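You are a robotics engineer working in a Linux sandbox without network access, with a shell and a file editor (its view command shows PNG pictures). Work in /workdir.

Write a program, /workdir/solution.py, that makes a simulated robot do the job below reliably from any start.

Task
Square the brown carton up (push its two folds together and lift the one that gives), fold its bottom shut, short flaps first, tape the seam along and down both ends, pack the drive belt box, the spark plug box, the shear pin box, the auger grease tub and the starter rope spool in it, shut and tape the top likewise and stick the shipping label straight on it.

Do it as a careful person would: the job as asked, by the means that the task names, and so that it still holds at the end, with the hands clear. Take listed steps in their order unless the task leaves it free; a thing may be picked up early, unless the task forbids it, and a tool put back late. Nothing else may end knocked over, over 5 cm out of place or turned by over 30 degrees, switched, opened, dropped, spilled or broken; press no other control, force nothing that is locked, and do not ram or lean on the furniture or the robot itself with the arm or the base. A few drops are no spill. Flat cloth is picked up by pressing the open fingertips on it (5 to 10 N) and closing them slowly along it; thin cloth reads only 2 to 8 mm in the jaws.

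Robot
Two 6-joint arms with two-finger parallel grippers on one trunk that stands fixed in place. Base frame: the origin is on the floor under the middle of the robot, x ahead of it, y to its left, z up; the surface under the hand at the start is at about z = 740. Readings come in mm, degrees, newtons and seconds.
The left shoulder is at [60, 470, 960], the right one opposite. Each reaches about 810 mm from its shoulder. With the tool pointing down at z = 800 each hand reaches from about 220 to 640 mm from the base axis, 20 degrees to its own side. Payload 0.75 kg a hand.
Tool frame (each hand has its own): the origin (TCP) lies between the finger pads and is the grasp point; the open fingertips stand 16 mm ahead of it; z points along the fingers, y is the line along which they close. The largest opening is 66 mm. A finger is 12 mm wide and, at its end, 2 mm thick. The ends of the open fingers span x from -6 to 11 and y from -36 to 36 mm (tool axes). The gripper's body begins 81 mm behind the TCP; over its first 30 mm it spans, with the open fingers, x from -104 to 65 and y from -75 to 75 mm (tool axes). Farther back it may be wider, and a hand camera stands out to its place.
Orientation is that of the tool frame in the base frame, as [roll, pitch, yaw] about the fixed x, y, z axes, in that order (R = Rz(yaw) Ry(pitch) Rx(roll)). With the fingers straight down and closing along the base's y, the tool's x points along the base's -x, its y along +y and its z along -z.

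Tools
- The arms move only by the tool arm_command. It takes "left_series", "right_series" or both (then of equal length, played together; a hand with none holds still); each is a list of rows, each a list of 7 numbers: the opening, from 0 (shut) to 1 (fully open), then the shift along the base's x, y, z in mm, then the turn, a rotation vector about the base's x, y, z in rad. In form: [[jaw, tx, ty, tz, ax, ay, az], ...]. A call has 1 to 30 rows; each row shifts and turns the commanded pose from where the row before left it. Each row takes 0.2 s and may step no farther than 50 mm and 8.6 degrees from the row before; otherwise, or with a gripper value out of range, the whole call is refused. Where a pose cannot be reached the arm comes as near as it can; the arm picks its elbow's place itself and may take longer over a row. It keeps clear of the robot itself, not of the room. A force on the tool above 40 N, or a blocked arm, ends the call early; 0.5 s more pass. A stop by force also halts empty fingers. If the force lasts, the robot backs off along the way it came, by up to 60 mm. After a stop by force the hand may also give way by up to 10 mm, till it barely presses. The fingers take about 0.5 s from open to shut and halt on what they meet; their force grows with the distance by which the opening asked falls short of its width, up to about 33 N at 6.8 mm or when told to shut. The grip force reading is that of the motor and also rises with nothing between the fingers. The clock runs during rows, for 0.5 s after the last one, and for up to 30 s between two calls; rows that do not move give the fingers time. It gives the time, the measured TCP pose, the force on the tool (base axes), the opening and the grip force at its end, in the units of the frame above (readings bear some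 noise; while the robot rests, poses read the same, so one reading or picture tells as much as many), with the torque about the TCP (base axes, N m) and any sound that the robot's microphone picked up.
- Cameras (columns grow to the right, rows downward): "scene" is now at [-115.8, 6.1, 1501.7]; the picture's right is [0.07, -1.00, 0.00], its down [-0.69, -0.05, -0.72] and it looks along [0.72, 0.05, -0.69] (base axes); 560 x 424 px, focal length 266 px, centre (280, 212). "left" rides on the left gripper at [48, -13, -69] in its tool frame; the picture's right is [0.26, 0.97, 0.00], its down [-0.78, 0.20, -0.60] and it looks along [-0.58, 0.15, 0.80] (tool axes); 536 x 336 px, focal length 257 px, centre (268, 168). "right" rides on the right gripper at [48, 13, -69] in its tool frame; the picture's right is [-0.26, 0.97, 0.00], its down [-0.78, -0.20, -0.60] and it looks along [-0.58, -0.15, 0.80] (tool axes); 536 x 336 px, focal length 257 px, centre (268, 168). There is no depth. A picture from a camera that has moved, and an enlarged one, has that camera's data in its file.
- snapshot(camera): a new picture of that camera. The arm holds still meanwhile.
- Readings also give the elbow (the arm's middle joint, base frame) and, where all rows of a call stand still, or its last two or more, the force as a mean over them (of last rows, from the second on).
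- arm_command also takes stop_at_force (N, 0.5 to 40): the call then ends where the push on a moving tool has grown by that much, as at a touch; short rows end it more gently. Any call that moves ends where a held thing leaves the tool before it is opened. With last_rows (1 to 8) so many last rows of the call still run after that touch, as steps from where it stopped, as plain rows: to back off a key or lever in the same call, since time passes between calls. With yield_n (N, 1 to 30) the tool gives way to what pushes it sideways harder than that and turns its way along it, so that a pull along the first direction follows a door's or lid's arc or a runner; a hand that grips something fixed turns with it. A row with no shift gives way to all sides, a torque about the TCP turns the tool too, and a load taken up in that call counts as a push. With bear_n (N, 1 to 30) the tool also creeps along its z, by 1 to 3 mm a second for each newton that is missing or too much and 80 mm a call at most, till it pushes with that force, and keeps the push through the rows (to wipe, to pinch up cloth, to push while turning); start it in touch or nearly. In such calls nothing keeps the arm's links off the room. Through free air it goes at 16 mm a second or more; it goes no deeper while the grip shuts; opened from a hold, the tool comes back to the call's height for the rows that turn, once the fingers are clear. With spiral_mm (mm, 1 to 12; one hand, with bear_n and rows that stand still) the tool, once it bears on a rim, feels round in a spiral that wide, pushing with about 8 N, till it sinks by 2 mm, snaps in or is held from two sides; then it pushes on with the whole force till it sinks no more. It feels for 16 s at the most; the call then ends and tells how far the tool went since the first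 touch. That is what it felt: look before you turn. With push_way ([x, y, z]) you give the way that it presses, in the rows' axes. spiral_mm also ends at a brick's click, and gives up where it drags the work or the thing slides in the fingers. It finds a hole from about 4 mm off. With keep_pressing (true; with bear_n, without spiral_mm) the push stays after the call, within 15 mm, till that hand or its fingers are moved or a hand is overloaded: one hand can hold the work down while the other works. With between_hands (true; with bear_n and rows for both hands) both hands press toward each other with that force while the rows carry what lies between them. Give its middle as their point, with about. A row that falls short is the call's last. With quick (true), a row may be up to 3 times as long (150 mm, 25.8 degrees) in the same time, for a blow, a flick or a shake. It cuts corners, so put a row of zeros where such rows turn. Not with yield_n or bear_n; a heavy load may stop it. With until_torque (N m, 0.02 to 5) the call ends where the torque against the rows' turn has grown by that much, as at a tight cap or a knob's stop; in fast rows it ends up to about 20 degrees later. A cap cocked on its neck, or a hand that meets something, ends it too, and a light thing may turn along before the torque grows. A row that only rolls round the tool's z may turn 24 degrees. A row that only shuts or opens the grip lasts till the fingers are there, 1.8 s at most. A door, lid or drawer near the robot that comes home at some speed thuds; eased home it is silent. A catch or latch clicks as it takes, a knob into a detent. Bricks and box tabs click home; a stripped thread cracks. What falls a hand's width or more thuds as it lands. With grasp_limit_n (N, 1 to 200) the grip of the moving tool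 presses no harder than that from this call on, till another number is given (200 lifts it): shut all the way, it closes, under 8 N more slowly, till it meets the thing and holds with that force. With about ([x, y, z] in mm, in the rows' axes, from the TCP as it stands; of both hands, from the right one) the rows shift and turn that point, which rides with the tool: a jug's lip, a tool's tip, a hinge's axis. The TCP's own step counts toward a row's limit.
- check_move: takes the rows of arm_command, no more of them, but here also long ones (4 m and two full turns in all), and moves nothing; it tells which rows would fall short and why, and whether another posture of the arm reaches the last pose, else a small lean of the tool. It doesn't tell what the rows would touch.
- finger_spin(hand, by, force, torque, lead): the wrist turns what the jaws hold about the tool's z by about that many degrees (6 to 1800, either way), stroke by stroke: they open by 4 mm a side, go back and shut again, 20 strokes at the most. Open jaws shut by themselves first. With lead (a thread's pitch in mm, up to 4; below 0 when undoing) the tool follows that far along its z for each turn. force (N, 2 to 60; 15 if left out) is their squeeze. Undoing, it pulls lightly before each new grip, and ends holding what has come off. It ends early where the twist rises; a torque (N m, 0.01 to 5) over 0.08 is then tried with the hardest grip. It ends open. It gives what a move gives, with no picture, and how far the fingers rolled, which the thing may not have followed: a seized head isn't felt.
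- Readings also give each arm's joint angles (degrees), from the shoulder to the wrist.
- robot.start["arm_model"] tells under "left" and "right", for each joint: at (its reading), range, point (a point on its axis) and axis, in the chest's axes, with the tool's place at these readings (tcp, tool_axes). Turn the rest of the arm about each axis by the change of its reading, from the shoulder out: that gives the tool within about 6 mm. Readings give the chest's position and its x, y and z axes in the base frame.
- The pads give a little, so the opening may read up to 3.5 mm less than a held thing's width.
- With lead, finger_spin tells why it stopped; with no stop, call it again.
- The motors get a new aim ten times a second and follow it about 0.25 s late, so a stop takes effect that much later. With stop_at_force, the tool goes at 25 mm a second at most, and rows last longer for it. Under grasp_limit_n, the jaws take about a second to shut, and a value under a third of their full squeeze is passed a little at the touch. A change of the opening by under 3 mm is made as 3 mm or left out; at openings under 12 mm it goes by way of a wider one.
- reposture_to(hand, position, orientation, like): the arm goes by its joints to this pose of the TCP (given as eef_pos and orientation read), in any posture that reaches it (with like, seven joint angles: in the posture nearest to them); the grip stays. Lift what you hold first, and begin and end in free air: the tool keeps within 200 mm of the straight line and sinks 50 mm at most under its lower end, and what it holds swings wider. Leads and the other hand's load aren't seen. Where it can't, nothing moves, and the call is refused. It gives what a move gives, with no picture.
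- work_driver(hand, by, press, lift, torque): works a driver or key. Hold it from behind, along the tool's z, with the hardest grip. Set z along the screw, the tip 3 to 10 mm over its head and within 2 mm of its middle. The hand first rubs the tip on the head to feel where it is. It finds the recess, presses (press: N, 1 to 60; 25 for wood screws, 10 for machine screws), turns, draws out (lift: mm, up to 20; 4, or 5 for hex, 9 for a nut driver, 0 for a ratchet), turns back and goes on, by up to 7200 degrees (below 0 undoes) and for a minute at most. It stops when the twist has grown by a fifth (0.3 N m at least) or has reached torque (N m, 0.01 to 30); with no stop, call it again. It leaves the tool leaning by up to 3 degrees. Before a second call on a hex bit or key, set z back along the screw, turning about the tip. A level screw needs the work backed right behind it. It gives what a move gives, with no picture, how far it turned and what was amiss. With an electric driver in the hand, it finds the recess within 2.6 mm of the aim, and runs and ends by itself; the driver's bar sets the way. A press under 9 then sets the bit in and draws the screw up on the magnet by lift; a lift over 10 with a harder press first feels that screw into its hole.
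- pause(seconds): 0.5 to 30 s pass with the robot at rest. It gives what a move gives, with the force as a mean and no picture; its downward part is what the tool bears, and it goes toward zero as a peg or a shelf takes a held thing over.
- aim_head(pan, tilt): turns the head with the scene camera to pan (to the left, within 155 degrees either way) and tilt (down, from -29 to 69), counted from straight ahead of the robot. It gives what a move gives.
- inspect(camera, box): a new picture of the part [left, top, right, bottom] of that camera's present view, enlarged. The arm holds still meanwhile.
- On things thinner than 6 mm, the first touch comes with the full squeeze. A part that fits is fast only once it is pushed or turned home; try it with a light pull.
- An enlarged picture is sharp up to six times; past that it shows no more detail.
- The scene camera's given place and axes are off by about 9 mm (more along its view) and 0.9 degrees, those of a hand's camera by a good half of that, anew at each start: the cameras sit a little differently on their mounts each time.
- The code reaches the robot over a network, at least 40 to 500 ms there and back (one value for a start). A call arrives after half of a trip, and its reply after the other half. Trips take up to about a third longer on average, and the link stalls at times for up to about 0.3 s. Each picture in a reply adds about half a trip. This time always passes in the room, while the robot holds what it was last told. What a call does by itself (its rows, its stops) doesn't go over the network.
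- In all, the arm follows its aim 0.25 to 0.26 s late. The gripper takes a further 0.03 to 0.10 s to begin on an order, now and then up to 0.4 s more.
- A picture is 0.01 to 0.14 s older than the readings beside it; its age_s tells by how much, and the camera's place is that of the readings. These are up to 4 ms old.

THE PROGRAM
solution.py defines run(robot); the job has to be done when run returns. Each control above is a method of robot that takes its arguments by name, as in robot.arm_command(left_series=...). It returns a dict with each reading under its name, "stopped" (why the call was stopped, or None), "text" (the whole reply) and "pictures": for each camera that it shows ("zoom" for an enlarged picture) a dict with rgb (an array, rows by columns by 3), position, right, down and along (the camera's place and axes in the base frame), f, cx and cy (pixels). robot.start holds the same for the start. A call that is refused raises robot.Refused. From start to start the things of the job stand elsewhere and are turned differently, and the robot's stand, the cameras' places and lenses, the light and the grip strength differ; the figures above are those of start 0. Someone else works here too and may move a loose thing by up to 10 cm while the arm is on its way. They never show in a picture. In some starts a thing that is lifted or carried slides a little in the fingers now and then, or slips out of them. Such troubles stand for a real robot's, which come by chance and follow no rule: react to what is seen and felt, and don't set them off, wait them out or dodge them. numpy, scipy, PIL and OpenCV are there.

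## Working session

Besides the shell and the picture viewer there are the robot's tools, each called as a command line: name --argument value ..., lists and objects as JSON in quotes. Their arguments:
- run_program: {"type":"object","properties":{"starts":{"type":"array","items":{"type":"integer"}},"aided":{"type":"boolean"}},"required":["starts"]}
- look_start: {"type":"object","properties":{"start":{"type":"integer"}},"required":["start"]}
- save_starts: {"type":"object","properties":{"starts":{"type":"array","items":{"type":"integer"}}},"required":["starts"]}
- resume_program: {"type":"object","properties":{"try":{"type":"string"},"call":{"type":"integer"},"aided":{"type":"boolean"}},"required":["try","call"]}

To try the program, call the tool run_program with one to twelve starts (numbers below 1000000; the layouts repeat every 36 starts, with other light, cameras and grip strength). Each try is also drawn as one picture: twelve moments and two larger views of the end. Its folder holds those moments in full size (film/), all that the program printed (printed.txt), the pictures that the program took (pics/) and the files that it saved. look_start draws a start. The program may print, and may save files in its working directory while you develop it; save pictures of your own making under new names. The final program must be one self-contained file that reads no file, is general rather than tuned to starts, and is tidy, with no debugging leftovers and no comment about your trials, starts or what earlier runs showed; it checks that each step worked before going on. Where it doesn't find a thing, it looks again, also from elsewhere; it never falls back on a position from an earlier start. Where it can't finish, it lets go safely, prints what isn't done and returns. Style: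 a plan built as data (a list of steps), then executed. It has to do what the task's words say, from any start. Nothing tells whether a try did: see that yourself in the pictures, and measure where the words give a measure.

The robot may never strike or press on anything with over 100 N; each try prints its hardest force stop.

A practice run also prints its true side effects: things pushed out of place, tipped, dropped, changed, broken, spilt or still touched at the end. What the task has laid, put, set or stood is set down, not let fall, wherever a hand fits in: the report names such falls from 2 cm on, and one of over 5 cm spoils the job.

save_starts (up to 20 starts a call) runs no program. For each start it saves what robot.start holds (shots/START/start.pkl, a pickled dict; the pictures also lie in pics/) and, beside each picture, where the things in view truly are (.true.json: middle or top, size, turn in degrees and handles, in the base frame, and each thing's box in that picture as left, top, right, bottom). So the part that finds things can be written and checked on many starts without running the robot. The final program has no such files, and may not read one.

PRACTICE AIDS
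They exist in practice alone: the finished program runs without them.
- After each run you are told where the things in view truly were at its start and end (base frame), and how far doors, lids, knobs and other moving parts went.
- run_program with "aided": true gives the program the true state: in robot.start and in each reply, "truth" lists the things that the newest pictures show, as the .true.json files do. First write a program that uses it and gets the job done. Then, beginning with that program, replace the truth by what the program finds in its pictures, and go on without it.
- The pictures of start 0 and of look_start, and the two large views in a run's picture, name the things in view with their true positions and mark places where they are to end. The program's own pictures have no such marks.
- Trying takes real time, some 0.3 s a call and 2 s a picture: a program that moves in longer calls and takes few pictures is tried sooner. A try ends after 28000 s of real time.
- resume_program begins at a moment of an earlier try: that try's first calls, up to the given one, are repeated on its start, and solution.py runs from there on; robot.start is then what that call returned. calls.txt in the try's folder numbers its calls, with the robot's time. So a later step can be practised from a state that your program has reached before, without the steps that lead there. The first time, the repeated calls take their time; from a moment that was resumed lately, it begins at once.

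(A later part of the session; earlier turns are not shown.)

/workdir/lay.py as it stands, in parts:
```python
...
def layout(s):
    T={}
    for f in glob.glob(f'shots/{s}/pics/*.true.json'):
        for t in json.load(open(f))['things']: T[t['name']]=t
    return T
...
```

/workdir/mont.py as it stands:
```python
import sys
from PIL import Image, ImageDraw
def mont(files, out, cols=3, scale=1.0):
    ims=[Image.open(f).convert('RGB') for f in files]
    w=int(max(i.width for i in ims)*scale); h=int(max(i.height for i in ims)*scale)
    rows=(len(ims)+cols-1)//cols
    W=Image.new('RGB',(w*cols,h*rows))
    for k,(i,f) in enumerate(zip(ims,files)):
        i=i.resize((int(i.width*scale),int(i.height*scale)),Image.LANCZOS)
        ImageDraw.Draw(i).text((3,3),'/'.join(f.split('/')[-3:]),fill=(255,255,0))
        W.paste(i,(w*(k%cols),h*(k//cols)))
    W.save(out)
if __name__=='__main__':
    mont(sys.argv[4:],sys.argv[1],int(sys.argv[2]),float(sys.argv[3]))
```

View /workdir/v/a.png

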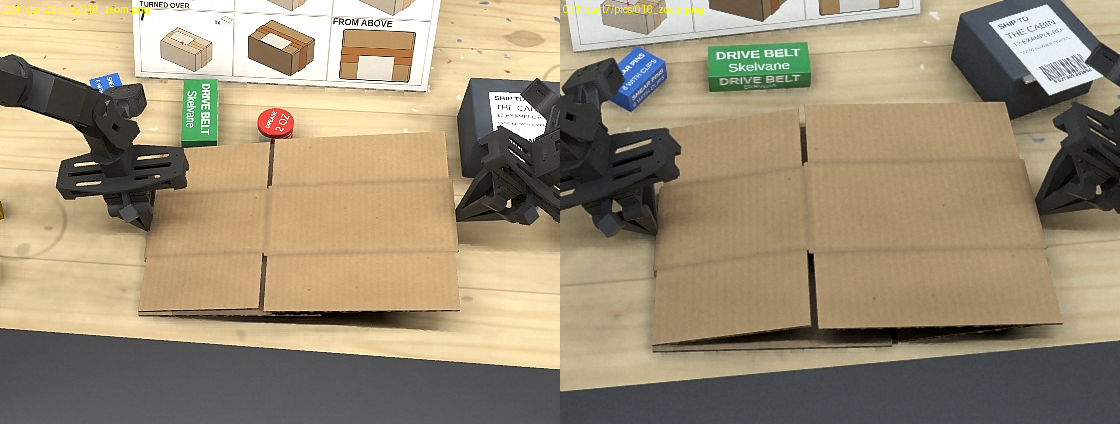

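```bash
cd /workdir; ls; ls src runs | head -80; cat b.sh show.sh showm.sh; cat src/kin.py
```

```text
b.sh
fr.py
jh.py
lay.py
mock.py
mont.py
ortho.py
pics
runs
shots
show.sh
showm.sh
solution.py
src
st.py
st2.py
start0
v
runs:
003_start0
004_start0
005_start0
006_start21
007_start21
008_start18
008_start21
008_start28
008_start29
009_start21
010_start21
011_start21
011_start3
012_start21
013_start21
014_start21
015_start21
016_start4
017_start4
018_start4
019_start4
020_start4
021_start4
022_start11
023_start22
024_start11
025_start11
026_start11
027_start11
028_start11
029_start11
030_start11
031_start22
031_start7

src:
dev.py
e1.py
e2.py
e3.py
e4.py
e5.py
e6.py
e7.py
e8.py
gun.py
kin.py
rig.py
x0.py
xbody.py
#!/bin/bash
cd /workdir; cat src/kin.py src/rig.py src/dev.py $(for a in "$@"; do echo src/$a.py; done) > solution.py; python3 -c "import ast;ast.parse(open('solution.py').read())"
#!/bin/bash
# show.sh [cols] [scale] [glob]
d=$(ls -d runs/* | tail -1); date; echo $d; cat $d/log.txt | cut -c1-${W:-260}; tail -5 $d/printed.txt | cut -c1-300
python3 mont.py v/a.png ${1:-3} ${2:-1} $(ls $d/pics/${3:-*}.png | grep -v /000_)
#!/bin/bash
# showm.sh [cols] [scale] [glob]: all starts of the last run
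n=$(ls -d runs/* | tail -1 | cut -c6-8); date
for d in runs/${n}_*; do echo $d; cut -c1-${W:-240} $d/log.txt | ${F:-cat}; tail -3 $d/printed.txt | cut -c1-200; done
python3 mont.py v/a.png ${1:-3} ${2:-1} $(ls runs/${n}_*/pics/${3:-*}.png | grep -v /000_)
import numpy as np
from scipy.spatial.transform import Rotation

# ---------------------------------------------------------------- geometry

X, Y, Z = np.eye(3)
HANDS = ('left', 'right')
TABLE = 740.0
TIP = 16.0


def vec(*v):
    return np.array(v, float)


def unit(v):
    v = np.asarray(v, float)
    return v / np.linalg.norm(v)


def turn(axis, degrees):
    return Rotation.from_rotvec(unit(axis) * np.radians(degrees)).as_matrix()


def rotvec(R):
    return Rotation.from_matrix(R).as_rotvec()


def from_rotvec(v):
    return Rotation.from_rotvec(v).as_matrix()


def heading(degrees):
    return vec(np.cos(np.radians(degrees)), np.sin(np.radians(degrees)), 0)


def azimuth(v):
    return float(np.degrees(np.arctan2(v[1], v[0])))


def wrap(a, period=360.0):
    return (a + period / 2) % period - period / 2


def axes(z, y):
    """Tool orientation with the fingers along z, closing (as nearly as can be) along y."""
    z = unit(z)
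    y = unit(np.asarray(y, float) - z * (np.asarray(y, float) @ z))
    return np.column_stack([np.cross(y, z), y, z])


class Pose:
    """A rigid placement: position p (mm) and orientation R."""

    def __init__(self, p, R=np.eye(3)):
        self.p, self.R = np.array(p, float), np.array(R, float)

    def __matmul__(self, other):
        if isinstance(other, Pose):
            return Pose(self.p + self.R @ other.p, self.R @ other.R)
        return self.p + np.asarray(other, float) @ self.R.T

    def inv(self):
        return Pose(-self.R.T @ self.p, self.R.T)

    def shifted(self, d):
        return Pose(self.p + d, self.R)

    def turned(self, axis, degrees, about):
        Q = turn(axis, degrees)
        return Pose(about + Q @ (self.p - about), Q @ self.R)

    def toward(self, other, t):
        return Pose(self.p + t * (other.p - self.p), from_rotvec(t * rotvec(other.R @ self.R.T)) @ self.R)

    def gap(self, other):
        return np.linalg.norm(other.p - self.p), np.degrees(np.linalg.norm(rotvec(other.R @ self.R.T)))


def tip_pose(point, R):
    """Tool pose that puts the middle of the fingertips at a point."""
    return Pose(np.asarray(point, float) - TIP * R[:, 2], R)


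# ---------------------------------------------------------------- arm kinematics

SHOULDER = {'left': vec(60, 470, 960), 'right': vec(60, -470, 960)}
MIRROR = {'left': vec(-1, 1, 1, -1, 1, -1), 'right': np.ones(6)}
UPPER, UPPER_LEAN, FORE, HAND = 305.85, 11.227, 300.0, 199.7
JOINT_LOW = vec(-175, -104, 2, -175, -105, -175)
JOINT_HIGH = vec(175, 70, 178, 175, 126, 175)
WRIST_TO_TOOL = np.array([[0, 0, 1.0], [0, 1, 0], [-1, 0, 0]])


def about_axis(i, degrees):
    c, s = np.cos(np.radians(degrees)), np.sin(np.radians(degrees))
    j, k = (i + 1) % 3, (i + 2) % 3
    R = np.eye(3)
    R[j, j], R[j, k], R[k, j], R[k, k] = c, -s, s, c
    return R


def forward(hand, joints):
    """Tool pose, elbow and wrist for six joint angles."""
    q = np.asarray(joints, float) * MIRROR[hand]
    waist = about_axis(2, q[0])
    elbow = SHOULDER[hand] + waist @ about_axis(1, q[1] + UPPER_LEAN) @ Z * UPPER
    fore = waist @ about_axis(1, q[1] + q[2] - 90)
    wrist = elbow + fore[:, 0] * FORE
    R = fore @ about_axis(0, q[3]) @ about_axis(1, q[4]) @ about_axis(0, q[5]) @ WRIST_TO_TOOL
    return Pose(wrist + HAND * R[:, 2], R), elbow, wrist


def postures(hand, pose):
    """The elbow-up joint solutions (wrist as it is, wrist flipped), limits not applied."""
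    w = pose.p - HAND * pose.R[:, 2] - SHOULDER[hand]
    d = np.linalg.norm(w)
    if not 60 < d < UPPER + FORE:
        return []
    q0 = azimuth(w)
    rise = np.degrees(np.arcsin(w[2] / d))
    q1 = 90 - rise - np.degrees(np.arccos((UPPER ** 2 + d * d - FORE ** 2) / (2 * UPPER * d))) - UPPER_LEAN
    q2 = 180 - np.degrees(np.arccos((UPPER ** 2 + FORE ** 2 - d * d) / (2 * UPPER * FORE))) + UPPER_LEAN
    M = (about_axis(2, q0) @ about_axis(1, q1 + q2 - 90)).T @ pose.R @ WRIST_TO_TOOL.T
    q4 = np.degrees(np.arccos(np.clip(M[0, 0], -1, 1)))
    q3 = np.degrees(np.arctan2(M[1, 0], -M[2, 0]))
    q5 = np.degrees(np.arctan2(M[0, 1], M[0, 2]))
    return [vec(q0, q1, q2, q3, q4, q5) * MIRROR[hand],
            vec(q0, q1, q2, wrap(q3 + 180), -q4, wrap(q5 + 180)) * MIRROR[hand]]


def slack(q):
    """Degrees left to the nearest joint limit, or to the outstretched elbow."""
    return float(min((q - JOINT_LOW).min(), (JOINT_HIGH - q).min(), q[2] - UPPER_LEAN - 8))


def follow(hand, q, poses):
    """Joint angles along a dense list of poses, continuing from q; None where a pose is out of reach."""
    out = []
    for pose in poses:
        options = [q + wrap(s - q) for s in postures(hand, pose)]
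        if not options:
            return None
        q = min(options, key=lambda s: np.abs(s - q).sum())
        out.append(q)
    return np.array(out)


def jacobian(hand, q):
    """TCP shift (mm) and turn (rad) for each degree of each joint, as columns."""
    here = forward(hand, q)[0]
    moved = [forward(hand, q + 0.01 * e)[0] for e in np.eye(6)]
    return np.array([np.r_[m.p - here.p, rotvec(m.R @ here.R.T)] / 0.01 for m in moved]).T
```

```bash
cd /workdir; cat src/rig.py src/dev.py
```

```text
# ---------------------------------------------------------------- moving the arms

FRICTION = vec(0.17, 0.93, 0.38, 0.2, 0.22, 0.15)
COMPLIANCE = vec(0.3, 0.25, 0.22, 0.5, 0.3, 2.0)
OPENING = 66.0


class Stuck(Exception):
    """A step cannot be done or did not work."""


def give(hand, q, force):
    """Degrees by which each joint has to be told to go beyond its place for the tool to push with a force."""
    return COMPLIANCE * np.degrees(force @ jacobian(hand, q)[:3]) / 1000 if np.any(force) else np.zeros(6)


def subdivide(starts, paths, step, turn_step):
    """Poses for each hand, a row apart, that pass the hands' waypoints together."""
    dense = {h: [] for h in paths}
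    here = dict(starts)
    for i in range(max(len(p) for p in paths.values())):
        goals = {h: p[min(i, len(p) - 1)] for h, p in paths.items()}
        gaps = [here[h].gap(goals[h]) for h in paths]
        n = max(1, int(np.ceil(max(max(d / step, a / turn_step) for d, a in gaps) - 1e-6)))
        for h in paths:
            dense[h] += [here[h].toward(goals[h], (k + 1) / n) for k in range(n)]
        here = goals
    return dense


def ease(hand, q, poses):
    """Degrees to spare along poses, from joint limits and the straight wrist; negative if they cannot be followed."""
    dense = subdivide({hand: poses[0]}, {hand: poses}, 40, 10)[hand]
    path = follow(hand, q, dense)
    if path is None:
        return -180.0
    return min(min(slack(s), s[4] * np.sign(path[0][4]) - 8) for s in path)


class Rig:
    """The two arms. Goals are true poses; the joints' friction is made up for in the rows."""

    def __init__(self, robot):
        self.robot = robot
        self.reply = dict(robot.start)
        self.aim = {h: self.read(h) for h in HANDS}
        self.lag = {h: np.zeros(6) for h in HANDS}
        self.strain = {h: np.zeros(6) for h in HANDS}
        self.jaw = {h: 1.0 for h in HANDS}
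        self.pressing = {h: False for h in HANDS}

    def call(self, name, **arguments):
        self.reply.update({'stopped': None, 'pictures': {}, **getattr(self.robot, name)(**arguments)})
        return self.reply

    def read(self, hand):
        angles = self.reply[hand + '_orientation']
        return Pose(self.reply[hand + '_eef_pos'], Rotation.from_euler('xyz', angles, degrees=True).as_matrix())

    def joints(self, hand):
        return np.delete(self.reply[hand + '_joint angles'], 2)

    def force(self, hand):
        return vec(*self.reply[hand + '_contact_force'])

    def width(self, hand):
        return self.reply[hand + '_width']

    def to_reading(self, hand, pose, q):
        return pose

    def from_reading(self, hand, pose, q):
        return pose

    def pose(self, hand):
        return self.from_reading(hand, self.read(hand), self.joints(hand))

    def goal(self, hand):
        """Where the hand is told to be: beyond what it touches while it presses."""
        return self.from_reading(hand, self.aim[hand], self.joints(hand)) if self.pressing[hand] else self.pose(hand)

    def rows(self, hand, poses, push):
        """Rows through true poses that build up a push on the way; with each, the state that it leaves."""
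        start = self.aim[hand] if self.pressing[hand] else self.read(hand)
        q = follow(hand, self.joints(hand), [start])
        q = self.joints(hand) if q is None else q[0]
        lag, strain = self.lag[hand], self.strain[hand]
        before = forward(hand, q + strain + lag)[0]
        out = []
        for i, pose in enumerate(poses):
            aim = self.to_reading(hand, pose, q)
            path = follow(hand, q, [aim])
            if path is None or slack(path[0]) < -4:
                raise Stuck(f'the {hand} hand cannot reach {np.round(pose.p)}')
            was = q + strain
            q = path[0]
            strain = strain + (give(hand, q, push) - strain) / max(1, min(3, len(poses)) - i)
            lag = np.clip(lag + 6 * (q + strain - was), -FRICTION, FRICTION)
            after = forward(hand, q + strain + lag)[0]
            shift, spin = after.p - before.p, rotvec(after.R @ before.R.T)
            share = min(1.0, 49.5 / max(np.linalg.norm(shift), 1e-9), 0.149 / max(np.linalg.norm(spin), 1e-9))
            before = before.toward(after, share)
            out.append(([float(v) for v in (self.jaw[hand], *(share * shift), *(share * spin))], aim, lag, strain))
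        return out

    def move(self, paths, step=30.0, turn_step=6.5, push=None, jaws=None, rest=0, **options):
        """Moves the hands along straight lines through waypoints; push gives the force (N) of each hand that is in touch."""
        paths = {h: p if isinstance(p, list) else [p] for h, p in paths.items()}
        push = push or {}
        for h, width in (jaws or {}).items():
            self.jaw[h] = float(np.clip(width / OPENING, 0, 1))
        for h in (*push, *(jaws or {})):
            paths.setdefault(h, [self.goal(h)])
        dense = subdivide({h: self.goal(h) for h in paths}, paths, step, turn_step)
        plans = {h: self.rows(h, dense[h] + dense[h][-1:] * rest, push.get(h, np.zeros(3))) for h in paths}
        count = len(next(iter(plans.values())))
        for i in range(0, count, 30):
            self.call('arm_command', **{h + '_series': [r[0] for r in plans[h][i:i + 30]] for h in paths}, **options)
            for h in paths:
                _, self.aim[h], self.lag[h], self.strain[h] = plans[h][min(i + 30, count) - 1]
                self.pressing[h] = h in push
            if self.reply['stopped']:
                for h in HANDS:
                    self.pressing[h], self.lag[h], self.strain[h] = False, np.zeros(6), np.zeros(6)
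                break
        return self.reply['stopped']

    def shift(self, shifts, **options):
        return self.move({h: self.goal(h).shifted(d) for h, d in shifts.items()}, **options)

    def settle(self, goals, within=2.5, tries=2):
        """Corrects free hands until they read within some millimetres of their goals."""
        for _ in range(tries):
            off = {h: g for h, g in goals.items() if self.pose(h).gap(g)[0] > within or self.pose(h).gap(g)[1] > 2}
            if not off:
                break
            self.move(off)

    def posture_for(self, hand, poses, either_way=True):
        """Picks the way round (the jaws are alike) and the wrist posture that suit a whole path; gives (poses, joints)."""
        now, best = self.joints(hand), None
        for way in (poses, [p.turned(p.R[:, 2], 180, p.p) for p in poses])[:1 + either_way]:
            for q in postures(hand, way[0]):
                spare = ease(hand, q, way)
                cost = -min(spare, 25) + 0.04 * np.abs(q - now)[3:].sum() + 8 * (q[4] < 0) + 1000 * (spare < 0)
                if best is None or cost < best[0]:
                    best = cost, way, q
        if best is None or best[0] > 500:
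            raise Stuck(f'the {hand} hand has no posture for {np.round(poses[0].p)}')
        return best[1:]

    def fly(self, targets, jaws=None):
        """Takes free hands to (pose, joints) by their joints."""
        paths = {}
        for h, (pose, q) in targets.items():
            now = self.joints(h)
            if q[4] * now[4] < 0 or min(abs(q[4]), abs(now[4])) < 8:
                aim = self.to_reading(h, pose, q)
                self.call('reposture_to', hand=h, position=[float(v) for v in aim.p],
                          orientation=[float(v) for v in Rotation.from_matrix(aim.R).as_euler('xyz', degrees=True)],
                          like=[float(v) for v in np.insert(q, 2, 0)])
                self.pressing[h], self.lag[h] = False, FRICTION * np.sign(q - now)
                paths[h] = [pose] * 12
            else:
                between = [now + (q - now) * (k + 1) / 12 for k in range(11)]
                paths[h] = [self.from_reading(h, forward(h, s)[0], s) for s in between] + [pose]
        for h in paths:
            paths[h] = paths[h] if paths[h][0] is not paths[h][-1] or len(paths) > 1 else paths[h][:1]
        return self.move(paths, step=38, turn_step=7.5, jaws=jaws)

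import pickle, time
np.set_printoptions(precision=1, suppress=True, linewidth=200)
def log(*a):
    with open('log.txt', 'a') as f: print(*a, file=f)
def short(name):
    return ''.join(w[0] for w in name.split()[2:]).upper()
def pproj(p, X):
    d = np.array(X, float) - p['position']; z = d @ p['along']
    return p['cx'] + p['f'] * (d @ p['right']) / z, p['cy'] + p['f'] * (d @ p['down']) / z
class Dev(Rig):
    def __init__(s, robot):
        super().__init__(robot); s.n = 0; s.T = {}; s.tag = 'start'; s.hist = []; s.shown = None
        s.jaw = {h: min(1.0, s.width(h) / 66) if s.reply[h + '_finger_force'] < 3 else 0.0 for h in HANDS}
        s.note()
    def call(s, name, **kw):
        r = super().call(name, **kw); s.n += 1
        for t in r.get('truth', []): s.T[t['name']] = t
        s.hist.append((s.n, name, s.tag, {k: v for k, v in r.items() if k != 'pictures'}))
        if 'short' in r['text']: log('   TEXT', [l for l in r['text'].split('\n') if 'short' in l][0][:200])
        return r
    def move(s, paths, **kw):
        r = super().move(paths, **kw)
        s.hist[-1][3]['cmd'] = {h: (follow(h, s.joints(h), [s.aim[h]])[0], s.lag[h], s.strain[h]) for h in HANDS if s.pressing[h]}
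        s.note(list(paths) + [h for h in HANDS if h not in paths and (h in (kw.get('jaws') or {}) or h in (kw.get('push') or {}))]); return r
    def note(s, hs=()):
        for t in s.reply.get('truth', []): s.T[t['name']] = t
        pickle.dump(s.hist, open('hist.pkl', 'wb'))
        o = f"#{s.n} t{s.reply['clock']:.0f} {s.tag}"
        for h in hs:
            m = s.read(h); c = s.aim[h]; I = lambda v: ' '.join('%d' % round(x) for x in v)
            o += f" |{h[0]} {I(m.p)} e {I(m.p - c.p)} F {I(s.force(h))} w{s.width(h):.0f}"
        if s.reply.get('stopped'): o += ' STOP ' + str(s.reply['stopped'])[:90]
        tr = s.reply.get('truth', [])
        w = ' '.join(f"{short(t['name'])}={t['now']:.0f}" for t in sorted(tr, key=lambda t: t['name']) if 'now' in t and 'carton' in t['name'] and abs(t['now']) > 2.2 and short(t['name']) != 'BW')
        for t in tr:
            if t['name'] in ('brown carton', 'red tape gun'): w += f" {t['name'].split()[-1][:3]} {' '.join('%d' % v for v in t['centre'])} y{t['yaw']:.0f} t{t['tilt']}"
        if w != s.shown: o += ' || ' + w
        s.shown = w
        for l in s.reply['text'].split('\n'):
            if 'sound' in l.lower() or 'heard' in l.lower(): o += ' ' + l
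        log(o)
    def wait(s, t):
        s.call('pause', seconds=t); s.note()
    def zoom(s, X, w, cam='scene'):
        if cam == 'scene':
            if not hasattr(s, 'sc'): s.sc = s.robot.start.get('pictures', {}).get('scene') or s.call('snapshot', camera=cam)['pictures'][cam]
            p = s.sc
        else: p = s.call('snapshot', camera=cam)['pictures'][cam]
        u, v = pproj(p, X); H, W = p['rgb'].shape[:2]
        u = np.clip(u, w, W - w); v = np.clip(v, w * H / W, H - w * H / W)
        s.call('inspect', camera=cam, box=[int(u - w), int(v - w * H / W), int(u + w), int(v + w * H / W)])
    def snap(s, cam):
        s.call('snapshot', camera=cam)
    def start(s, jaws=None, either_way=True, **paths):
        """choose postures for whole paths, fly to their first poses, give the paths"""
        plan = {h: s.posture_for(h, p, either_way) for h, p in paths.items()}
        log('   posture', {h: (q.round().astype(int).tolist(), round(ease(h, q, p))) for h, (p, q) in plan.items()})
        s.fly({h: (p[0], q) for h, (p, q) in plan.items()}, jaws)
        s.settle({h: p[0] for h, (p, q) in plan.items()}, tries=1)
        return {h: p for h, (p, q) in plan.items()}
    def carton(s, flat=False):
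        """frame: x = bottom to top, y = to the left wall, z = front to back; origin on the front wall's outer face"""
        V = {t['name'][13:]: t for t in s.reply['truth'] if t['name'].startswith('brown carton')}
        n = next(-vec(*V[k]['axis']) for k in ('left wall', 'back wall', 'right wall') if k in V)
        if flat: n[2] = 0
        k, sg = next((k, sg) for k, sg in (('front bottom flap', 1), ('front top flap', -1), ('back bottom flap', -1), ('back top flap', 1)) if k in V)
        u = sg * vec(*V[k]['axis']); n = unit(n); u = unit(u - n * (u @ n)); R = np.column_stack([n, u, np.cross(n, u)])
        if '' in V: return Pose(vec(*V['']['centre']) - 1.6 * R[:, 2], R)
        return Pose(vec(*V['inside']['top']) - R @ vec(-45, 0, 77.6), R)
    def angle(s):
        V = {t['name'][13:]: t for t in s.reply['truth'] if t['name'].startswith('brown carton')}
        return V['left wall']['now'] if 'left wall' in V else V['right wall']['now'] if 'right wall' in V else 180 - V['back wall']['now']
def finger_pose(point, R, side, width=66):
    return Pose(np.asarray(point, float) - TIP * R[:, 2] - side * (width / 2 + 1) * R[:, 1], R)
def cosd(a): return np.cos(np.radians(a))
def sind(a): return np.sin(np.radians(a))
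```

```bash
cd /workdir; cat src/e8.py src/e7.py; cat mock.py; cat lay.py
```

```text
def run(robot):
    b = Dev(robot); b.wait(0.5)
    C = b.carton(); n, u = C.R[:, 0], C.R[:, 1]
    P = lambda f, s, z: C @ vec(f, s, z)
    la, ld = (8, 38) if C.p[1] > 50 else (25, 38)
    RL = axes(-u * sind(la) - Z * cosd(la), u); RR = axes(u * sind(ld) - Z * cosd(ld), u)
    A = lambda s, z: tip_pose(P(0, s, z), RL)
    D = lambda s, z: tip_pose(P(0, s, z), RR)
    b.tag = f'above {la} {ld}'
    b.start(jaws={'left': 0, 'right': 0}, either_way=False, left=[A(126, 40)], right=[D(-276, 40)])
    b.tag = 'down'
    b.move({'left': A(126, 0), 'right': D(-276, 0)}, step=12)
    b.move({}, push={'left': -4 * Z, 'right': -4 * Z}, rest=2)
    b.tag = 'in'
    b.move({'left': b.pose('left').shifted(-14 * u), 'right': b.pose('right').shifted(16 * u)}, step=6, push={'left': -3 * Z - 8 * u, 'right': -1 * Z + 8 * u})
    L, R = b.pose('left'), b.pose('right')
    for F, z in ((12, 8), (12, 25), (18, 25), (23, 25), (27, 25), (30, 25), (33, 25), (33, 45)):
        b.tag = f'F{F} z{z}'
        b.move({'left': L, 'right': R.shifted(z * Z + u * z * z / 740)}, step=6, rest=2, push={'left': -F * u - (1 + F * z / 370) * Z, 'right': F * u + F * z / 370 * Z})
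        if b.angle() > 8 or b.reply['stopped']: break
    b.zoom(P(0, -70, 30), 90)
def square(b):
    C = b.carton(); n, u = C.R[:, 0], C.R[:, 1]
    P = lambda f, s, z: C @ vec(f, s, z)
    RL = axes(-u * 0.95 - Z, -u + 0.3 * n); S = -195; E = 77
    along = lambda a: n * cosd(a) - Z * sind(a); up = lambda a: n * sind(a) + Z * cosd(a)
    RR = axes(along(E), -up(E))
    b.tag = 'above'
    b.start(jaws={'left': 0, 'right': 50}, either_way=False, left=[tip_pose(P(-15, -50, 50), RL)], right=[finger_pose(P(-137, S, 50), RR, 1, 50)])
    b.tag = 'down'
    b.move({'left': tip_pose(P(-15, -75, 12), RL), 'right': finger_pose(P(-137, S, 2), RR, 1, 50)}, step=12)
    b.move({'left': tip_pose(P(-15, -75, 12), RL), 'right': finger_pose(P(-137, S, 2), RR, 1, 50)}, push={'left': -22 * Z, 'right': -3 * Z}, rest=2)
    b.tag = 'in'
    H = P(-50, S, 10)
    edge = lambda a, d, w=50: finger_pose(H - 76 * along(a) + d * along(E) - 2 * up(E), RR, 1, w)
    b.move({'right': edge(0, 9)}, step=5, push={'right': 5 * n})
    b.tag = 'arc'
    for a in (10, 20, 30, 40, 50, 62, E):
        b.move({'right': edge(a, 9)}, step=7, push={'right': 3 * along(a) + 5 * up(a)})
    b.move({'right': edge(E, 24)}, step=6, push={'right': 3 * along(E) + 4 * up(E)})
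    b.snap('right')
    b.tag = 'pinch'
    for w in (33, 16, 0):
        b.move({'right': edge(E, 24, max(w, 3))}, jaws={'right': w}, step=6, push={'right': 4 * up(E)})
    b.move({}, rest=2, push={'right': 3 * up(E)})
    b.snap('right')
    if 'MOCK' not in globals() and b.T['brown carton back bottom flap']['now'] > -55: return
    b.tag = 'left up'
    b.move({'left': tip_pose(P(-15, -71, 18), RL)}, rest=2)
    R2 = axes(along(57), n)
    b.move({'left': tip_pose(P(0, 60, 90), RL)})
    b.tag = 'flap up'
    G = b.goal('right').turned(u, 90 - E, H)
    b.move({'right': G}, push={'right': 0 * Z})
    b.tag = 'left in'
    R2 = b.start(left=[tip_pose(P(-110, 60, 90), R2), tip_pose(P(-97, -70, 0), R2)])['left'][0].R
    b.move({'left': [tip_pose(P(-108, -65, 50), R2), tip_pose(P(-99, -68, 15), R2)]})
    b.tag = 'press'
    b.move({'left': tip_pose(P(-97, -68, 3), R2)}, step=8)
    b.move({'left': tip_pose(P(-97, -68, 3), R2)}, push={'left': -18 * Z}, rest=2)
    b.zoom(P(-50, -100, 40), 90)
    def held(t, roll, back):
        d = 150 * (u * (1 - cosd(t)) + Z * sind(t))
        return G.turned(n, roll, G @ vec(0, 0, 4)).turned(u, -back, H).shifted(d)
    b.tag = 'open'
    for t in (10, 20, 30, 45, 60, 75, 90):
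        b.move({'right': held(t, np.interp(t, [10, 90], [0, 42]), 0)}, step=10, push={'right': 5 * (u * sind(t) + Z * cosd(t))})
    b.zoom(P(-50, -50, 80), 110)
    b.tag = 'left out'
    radial = lambda t: u * cosd(t) - Z * sind(t)
    b.move({}, push={'right': 4 * u - 12 * Z}, rest=2)
    b.move({'left': tip_pose(P(-99, -68, 12), R2)}, rest=2)
    b.move({'left': [tip_pose(P(-140, -40, 70), R2), tip_pose(P(-150, 200, 130), R2)]})
    b.tag = 'over'
    for t in (100, 110, 120, 130):
        b.move({'right': held(t, 42, 0)}, step=10, push={'right': 5 * (u * sind(t) + Z * cosd(t)) + 8 * radial(t)})
    b.zoom(P(-50, 0, 80), 110)
    b.tag = 'back'
    for t in (115, 100, 90):
        b.move({'right': held(t, 42, 0)}, step=10, push={'right': 4 * radial(t)})
    b.move({}, jaws={'right': 60}, rest=3)
    b.wait(5)
    return C, G
def run(robot):
    b = Dev(robot); b.wait(0.5)
    square(b)
"""kinematic dry run: python3 mock.py START ; prints slack / clearances for each tag"""
import sys,pickle,os,runpy,traceback
import numpy as np
from scipy.spatial import cKDTree
from scipy.spatial.transform import Rotation
from lay import layout
exec(open('/workdir/src/kin.py').read())
def box(x,y,z,d=10):
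    g=[np.linspace(a,b,max(2,int((b-a)/d)+1)) for a,b in (x,y,z)]
    return np.stack(np.meshgrid(*g),-1).reshape(-1,3)
def cyl(r,z0,z1): return np.array([[r*np.cos(a),r*np.sin(a),z] for a in np.arange(0,6.28,.4) for z in np.arange(z0,z1,12)])
BODY=np.r_[box((-28,28),(-75,75),(-111,-81)),box((-104,-28),(-22,22),(-111,-83)),box((36,65),(-22,22),(-105,-62)),cyl(36,-235,-111)]
def cloud(h,q,w):
    P,e,wr=forward(h,q)
    f=[[sx*(6+.42*min(d,60)),sy*(w/2+t*(2+.445*min(d,70))),16-d] for d in range(15,97,10) for sx in(-1,1) for sy in(-1,1) for t in (0,1)]
    a=unit(wr-e); R=axes(a,Z+.01)
    return np.r_[P@np.array(f),P@BODY,Pose(e,R)@cyl(28,0,290)]
class Robot:
    class Refused(Exception): pass
    def __init__(s,k):
        s.start=pickle.load(open(f'/workdir/shots/{k}/start.pkl','rb')); s.T=list(layout(k).values()); s.start['truth']=s.T
        s.q={h:np.delete(s.start[h+'_joint angles'],2) for h in HANDS}; s.w={h:66 for h in HANDS}; s.t=0; s.stat={}; s.dev=None
        s.start.update(s.reply(),pictures=s.start['pictures'])
    def reply(s,**k):
        r=dict(clock=s.t,text='',stopped=None,truth=s.T,pictures={})
        for h in HANDS:
            P=forward(h,s.q[h])[0]
            r.update({h+'_eef_pos':list(P.p),h+'_orientation':list(Rotation.from_matrix(P.R).as_euler('xyz',degrees=True)),h+'_joint angles':list(np.insert(s.q[h],2,0)),h+'_contact_force':[0,0,0],h+'_moment':[0,0,0],h+'_width':s.w[h],h+'_finger_force':0})
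        r.update(k); return r
    def check(s,hs):
        f=sys._getframe()
        while f and not hasattr(f.f_locals.get('s',None),'tag'): f=f.f_back
        tag=f.f_locals['s'].tag if f else '?'
        C={h:cloud(h,s.q[h],s.w[h]) for h in HANDS}; st=s.stat.setdefault(tag,{})
        def low(k,v): st[k]=min(st.get(k,1e9),v)
        low('mutual',cKDTree(C['left']).query(C['right'])[0].min())
        for h in hs:
            c=C[h]; low(h[0]+'.slack',slack(s.q[h])); low(h[0]+'.q4',abs(s.q[h][4])); low(h[0]+'.table',c[32:,2].min()-740+30*0)
            low(h[0]+'.stand',np.hypot(np.maximum(c[:,0]-193,0),np.maximum(c[:,2]-833,0)).min())
    def arm_command(s,**k):
        hs=[h for h in HANDS if h+'_series' in k]; n=len(k[hs[0]+'_series']); assert 0<n<=30
        for i in range(n):
            for h in hs:
                r=k[h+'_series'][i]; P=forward(h,s.q[h])[0]; assert np.linalg.norm(r[1:4])<=50 and np.linalg.norm(r[4:])<=.1501
                q=follow(h,s.q[h],[Pose(P.p+r[1:4],from_rotvec(r[4:])@P.R)]); s.w[h]=66*r[0]
                if q is not None: s.q[h]=q[0]
            s.check(hs); s.t+=.2
        s.t+=.8; return s.reply()
    def reposture_to(s,hand,position,orientation,like):
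        s.q[hand]=follow(hand,np.delete(like,2),[Pose(position,Rotation.from_euler('xyz',orientation,degrees=True).as_matrix())])[0]; s.t+=3; return s.reply()
    def pause(s,seconds): s.t+=seconds; return s.reply()
    def snapshot(s,camera): return s.reply(pictures={camera:s.start['pictures'][camera]})
    def inspect(s,camera,box): return s.reply(pictures={'zoom':s.start['pictures'][camera]})
    def aim_head(s,**k): return s.reply()
if __name__=='__main__':
    r=Robot(int(sys.argv[1])); os.makedirs('/tmp/mock',exist_ok=True); os.chdir('/tmp/mock'); open('log.txt','w').close()
    g=runpy.run_path('/workdir/solution.py'); g['run'].__globals__['COMPLIANCE'][:]=0; g['run'].__globals__['FRICTION'][:]=0; g['run'].__globals__['MOCK']=True
    try: g['run'](r)
    except Exception: print(''.join(traceback.format_exc().splitlines(True)[-12:]))
    lim={'mutual':40,'slack':15,'q4':22,'table':15,'stand':25}
    for t,st in r.stat.items():
        bad={k:round(v) for k,v in st.items() if v<lim[k.split('.')[-1]]}
        if bad: print(t,bad)
    print('time',round(r.t),'tags',len(r.stat))
import json,glob,numpy as np,cv2
def layout(s):
    T={}
    for f in glob.glob(f'shots/{s}/pics/*.true.json'):
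        for t in json.load(open(f))['things']: T[t['name']]=t
    return T
def rect(c,yaw,a,b,off=(0,0)):
    y=np.radians(yaw); u=np.array([np.cos(y),np.sin(y)]); v=np.array([-u[1],u[0]])
    c=np.array(c[:2])+u*off[0]+v*off[1]
    return np.array([c+i*u*a/2+j*v*b/2 for i,j in((1,1),(1,-1),(-1,-1),(-1,1))])
if __name__=='__main__':
    k=.2; W,H=int(1250*k),int(700*k); out=np.full((H*6,W*6,3),255,np.uint8)
    for s in range(36):
        T=layout(s); im=np.full((H,W,3),255,np.uint8)
        px=lambda P:np.int32(np.c_[(600-P[:,1])*k,(820-P[:,0])*k]*16)
        cv2.line(im,(0,int(635*k)),(W,int(635*k)),(0,0,0)); cv2.line(im,(int(600*k),0),(int(600*k),H),(220,220,220))
        if 'brown carton' not in T and 'brown carton inside' in T:
            t=T['brown carton inside']; y=np.radians(t['yaw']); T['brown carton']=dict(centre=[t['top'][0]-45*np.sin(y),t['top'][1]+45*np.cos(y)],yaw=t['yaw'])
        for n,t in T.items():
            if n=='brown carton': P=rect(t['centre'],t['yaw'],370,253,(75,0)); c=(60,110,170); cv2.polylines(im,[px(rect(t['centre'],t['yaw'],220,101))],1,c,1,16,4)
            elif 'carton' in n: continue
            elif n=='shipping label': P=rect(t['centre'],t['yaw'],120,140,(0,13)); c=(0,0,0)
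            elif n=='label feeder': continue
            else: P=rect(t['centre'],t['yaw'],*t['size'][:2]); c=(0,0,255) if 'gun' in n else (0,150,0)
            cv2.polylines(im,[px(P)],1,c,1,16,4)
        cv2.putText(im,str(s),(2,12),0,.45,(255,0,0)); cv2.rectangle(im,(0,0),(W,H),(150,150,150))
        out[s//6*H:s//6*H+H,s%6*W:s%6*W+W]=im
    cv2.imwrite('v/a.png',out)
```

```bash
cd /workdir; cat src/gun.py; cat runs/031_start7/log.txt | cut -c1-250; python3 -c "
from lay import layout
import json
for n,t in layout(7).items(): print(json.dumps(t)[:420])
"; python3 lay.py
```

```text
GRIP = Pose([-197, 33, -2], axes(-Z, Y))
def gun_lying(g):
    R = turn(Z, g['yaw']); return Pose(vec(*g['centre']) + R @ vec(141.5, -50.5, 0), R)
def use(p, motion, phi):
    m = heading(motion); R = np.column_stack([-Z, -m, np.cross(-Z, -m)])
    return Pose(p, R @ turn(Z, -phi))
def take_gun(b):
    G = gun_lying(b.T['red tape gun']) @ GRIP
    b.fly('over gun', right=G.shifted(Z * 90), flip=False, jr=0.8)
    b.to('down', right=G.shifted(Z * 3), step=15)
    b.go('grip', jr=0, rest=3)
    b.by('lift', right=Z * 130, step=20, rest=3)
    return G
HELD = Pose([-199, 33, -2], axes(-Z + X, Y))
#0 t0 start ||  car 361 -49 742 y-94 t0
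#1 t1 start
   posture {'left': ([44, 33, 99, 34, 36, 14], 28), 'right': ([3, 19, 138, 68, 41, -53], 33)}
#2 t4 above 25 38 |l 367 87 793 e -3 3 -2 F 1 -1 2 w0 |r 336 -335 798 e -5 -1 5 F 3 0 -4 w0
#3 t5 above 25 38 |l 369 84 795 e -1 0 0 F -5 4 1 w0 |r 341 -334 792 e 0 0 -1 F -4 -2 3 w0
#4 t7 down |l 372 83 757 e 2 0 2 F -2 3 4 w0 |r 341 -334 753 e 0 0 0 F -3 1 3 w0
#5 t8 down |l 372 83 757 e 0 0 0 F 2 -3 13 w0 |r 340 -335 751 e -1 -1 -2 F -1 1 8 w0
#6 t10 in |l 374 72 757 e 3 3 0 F -5 17 12 w0 |r 341 -317 751 e 0 2 0 F -5 -7 8 w0 ||  car 362 -45 742 y-94 t0
#7 t11 F12 z8 |l 375 70 757 e 1 -1 0 F 0 13 -1 w0 |r 342 -317 757 e 1 -1 -2 F 1 -13 -4 w0 ||  car 363 -47 743 y-94 t1
#8 t13 F12 z25 |l 376 70 757 e 2 -2 0 F 1 12 0 w0 |r 342 -317 775 e 1 -1 -1 F 3 -10 -5 w0 ||  car 363 -47 749 y-94 t4
#9 t14 F18 z25 |l 376 70 758 e 2 -2 1 F 0 20 -2 w0 |r 343 -317 776 e 2 -1 0 F -3 -18 -3 w0 ||  car 364 -47 749 y-94 t4
#10 t16 F23 z25 |l 376 70 758 e 2 -2 1 F -2 26 -1 w0 |r 344 -317 777 e 3 -1 1 F -2 -24 -3 w0 ||  car 364 -47 750 y-94 t4
#11 t17 F27 z25 |l 377 69 759 e 3 -2 2 F 0 26 -1 w0 |r 345 -317 778 e 4 -1 1 F -2 -23 -2 w0 || LW=5 car 365 -47 748 y-94 t3
#12 t18 F30 z25 |l 377 68 759 e 3 -3 2 F -1 30 1 w0 |r 345 -316 779 e 4 0 2 F -2 -26 -2 w0 || LW=13 car 365 -48 743 y-94 t1
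{"name": "brown carton", "centre": [361.0, -49.0, 742.0], "size": [220.0, 101.0, 4.0], "yaw": -94.0, "tilt": 0, "foot_top_z": [740.0, 743.0], "box": [141, 0, 149, 33]}
{"name": "drive belt box", "centre": [575.0, -54.0, 753.0], "size": [115.0, 48.0, 26.0], "yaw": -91.0, "tilt": 0, "foot_top_z": [740.0, 766.0], "box": [0, 100, 64, 125]}
{"name": "brown carton inside", "top": [317.0, -46.0, 818.0], "size": [208.0, 138.0], "yaw": -94.0}
{"name": "spark plug box", "centre": [276.0, 212.0, 752.0], "size": [86.0, 26.0, 24.0], "yaw": 24.0, "tilt": 0, "foot_top_z": [740.0, 764.0]}
{"name": "shear pin box", "centre": [568.0, 87.0, 754.0], "size": [64.0, 42.0, 28.0], "yaw": -40.0, "tilt": 0, "foot_top_z": [740.0, 768.0], "box": [157, 135, 193, 179]}
{"name": "auger grease tub", "centre": [379.0, 324.0, 758.0], "size": [49.0, 49.0, 36.0], "yaw": 127.0, "tilt": 0, "foot_top_z": [740.0, 776.0], "box": [363, 46, 418, 98]}
{"name": "starter rope spool", "centre": [500.0, 297.0, 755.0], "size": [48.0, 48.0, 30.0], "yaw": 39.0, "tilt": 0, "foot_top_z": [740.0, 770.0], "box": [303, 129, 342, 170]}
{"name": "shipping label", "centre": [517.0, -362.0, 815.0], "size": [76.0, 114.0, 0.0], "yaw": -72.0, "tilt": 0, "foot_top_z": [814.0, 816.0]}
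{"name": "brown carton back wall", "centre": [351.0, -199.0, 751.0], "moves": "turns", "axis": [-1.0, 0.07, 0.0], "pivot": [343.0, -309.0, 749.0], "now": 178.0, "shut_open": [90.0, 0.0]}
{"name": "brown carton left wall", "centre": [363.0, -14.0, 748.0], "moves": "turns", "axis": [-1.0, 0.07, 0.0], "pivot": [358.0, -89.0, 749.0], "now": 2.0, "shut_open": [90.0, 0.0], "box": [66, 0, 148, 30]}
{"name": "brown carton front bottom flap", "centre": [272.0, -43.0, 742.0], "handles": [[245.0, -5.0, 742.0]], "moves": "turns", "axis": [0.07, 1.0, 0.0], "pivot": [310.0, -46.0, 742.0], "now": 0.0, "shut_open": [90.0, 0.0]}
{"name": "brown carton back bottom flap", "centre": [262.0, -193.0, 751.0], "handles": [[230.0, -226.0, 751.0]], "moves": "turns", "axis": [-0.07, -1.0, 0.0], "pivot": [300.0, -195.0, 751.0], "now": 0.0, "shut_open": [90.0, 0.0]}
{"name": "brown carton left bottom flap", "centre": [279.0, -8.0, 748.0], "handles": [[247.0, -30.0, 749.0]], "moves": "turns", "axis": [-0.07, -1.0, 0.03], "pivot": [317.0, -11.0, 748.0], "now": 0.0, "shut_open": [90.0, 0.0]}
{"name": "brown carton front top flap", "centre": [450.0, -55.0, 742.0], "handles": [[479.0, -57.0, 742.0]], "moves": "turns", "axis": [-0.07, -1.0, 0.0], "pivot": [412.0, -53.0, 742.0], "now": 0.0, "shut_open": [90.0, 0.0], "box": [64, 31, 142, 95]}
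{"name": "brown carton back top flap", "centre": [439.0, -205.0, 751.0], "handles": [[469.0, -207.0, 751.0]], "moves": "turns", "axis": [0.07, 1.0, 0.0], "pivot": [401.0, -202.0, 751.0], "now": 0.0, "shut_open": [90.0, 0.0]}
{"name": "brown carton left top flap", "centre": [448.0, -20.0, 748.0], "handles": [[478.0, -22.0, 748.0]], "moves": "turns", "axis": [0.07, 1.0, -0.03], "pivot": [410.0, -17.0, 748.0], "now": 0.0, "shut_open": [90.0, 0.0], "box": [0, 0, 141, 94]}
```

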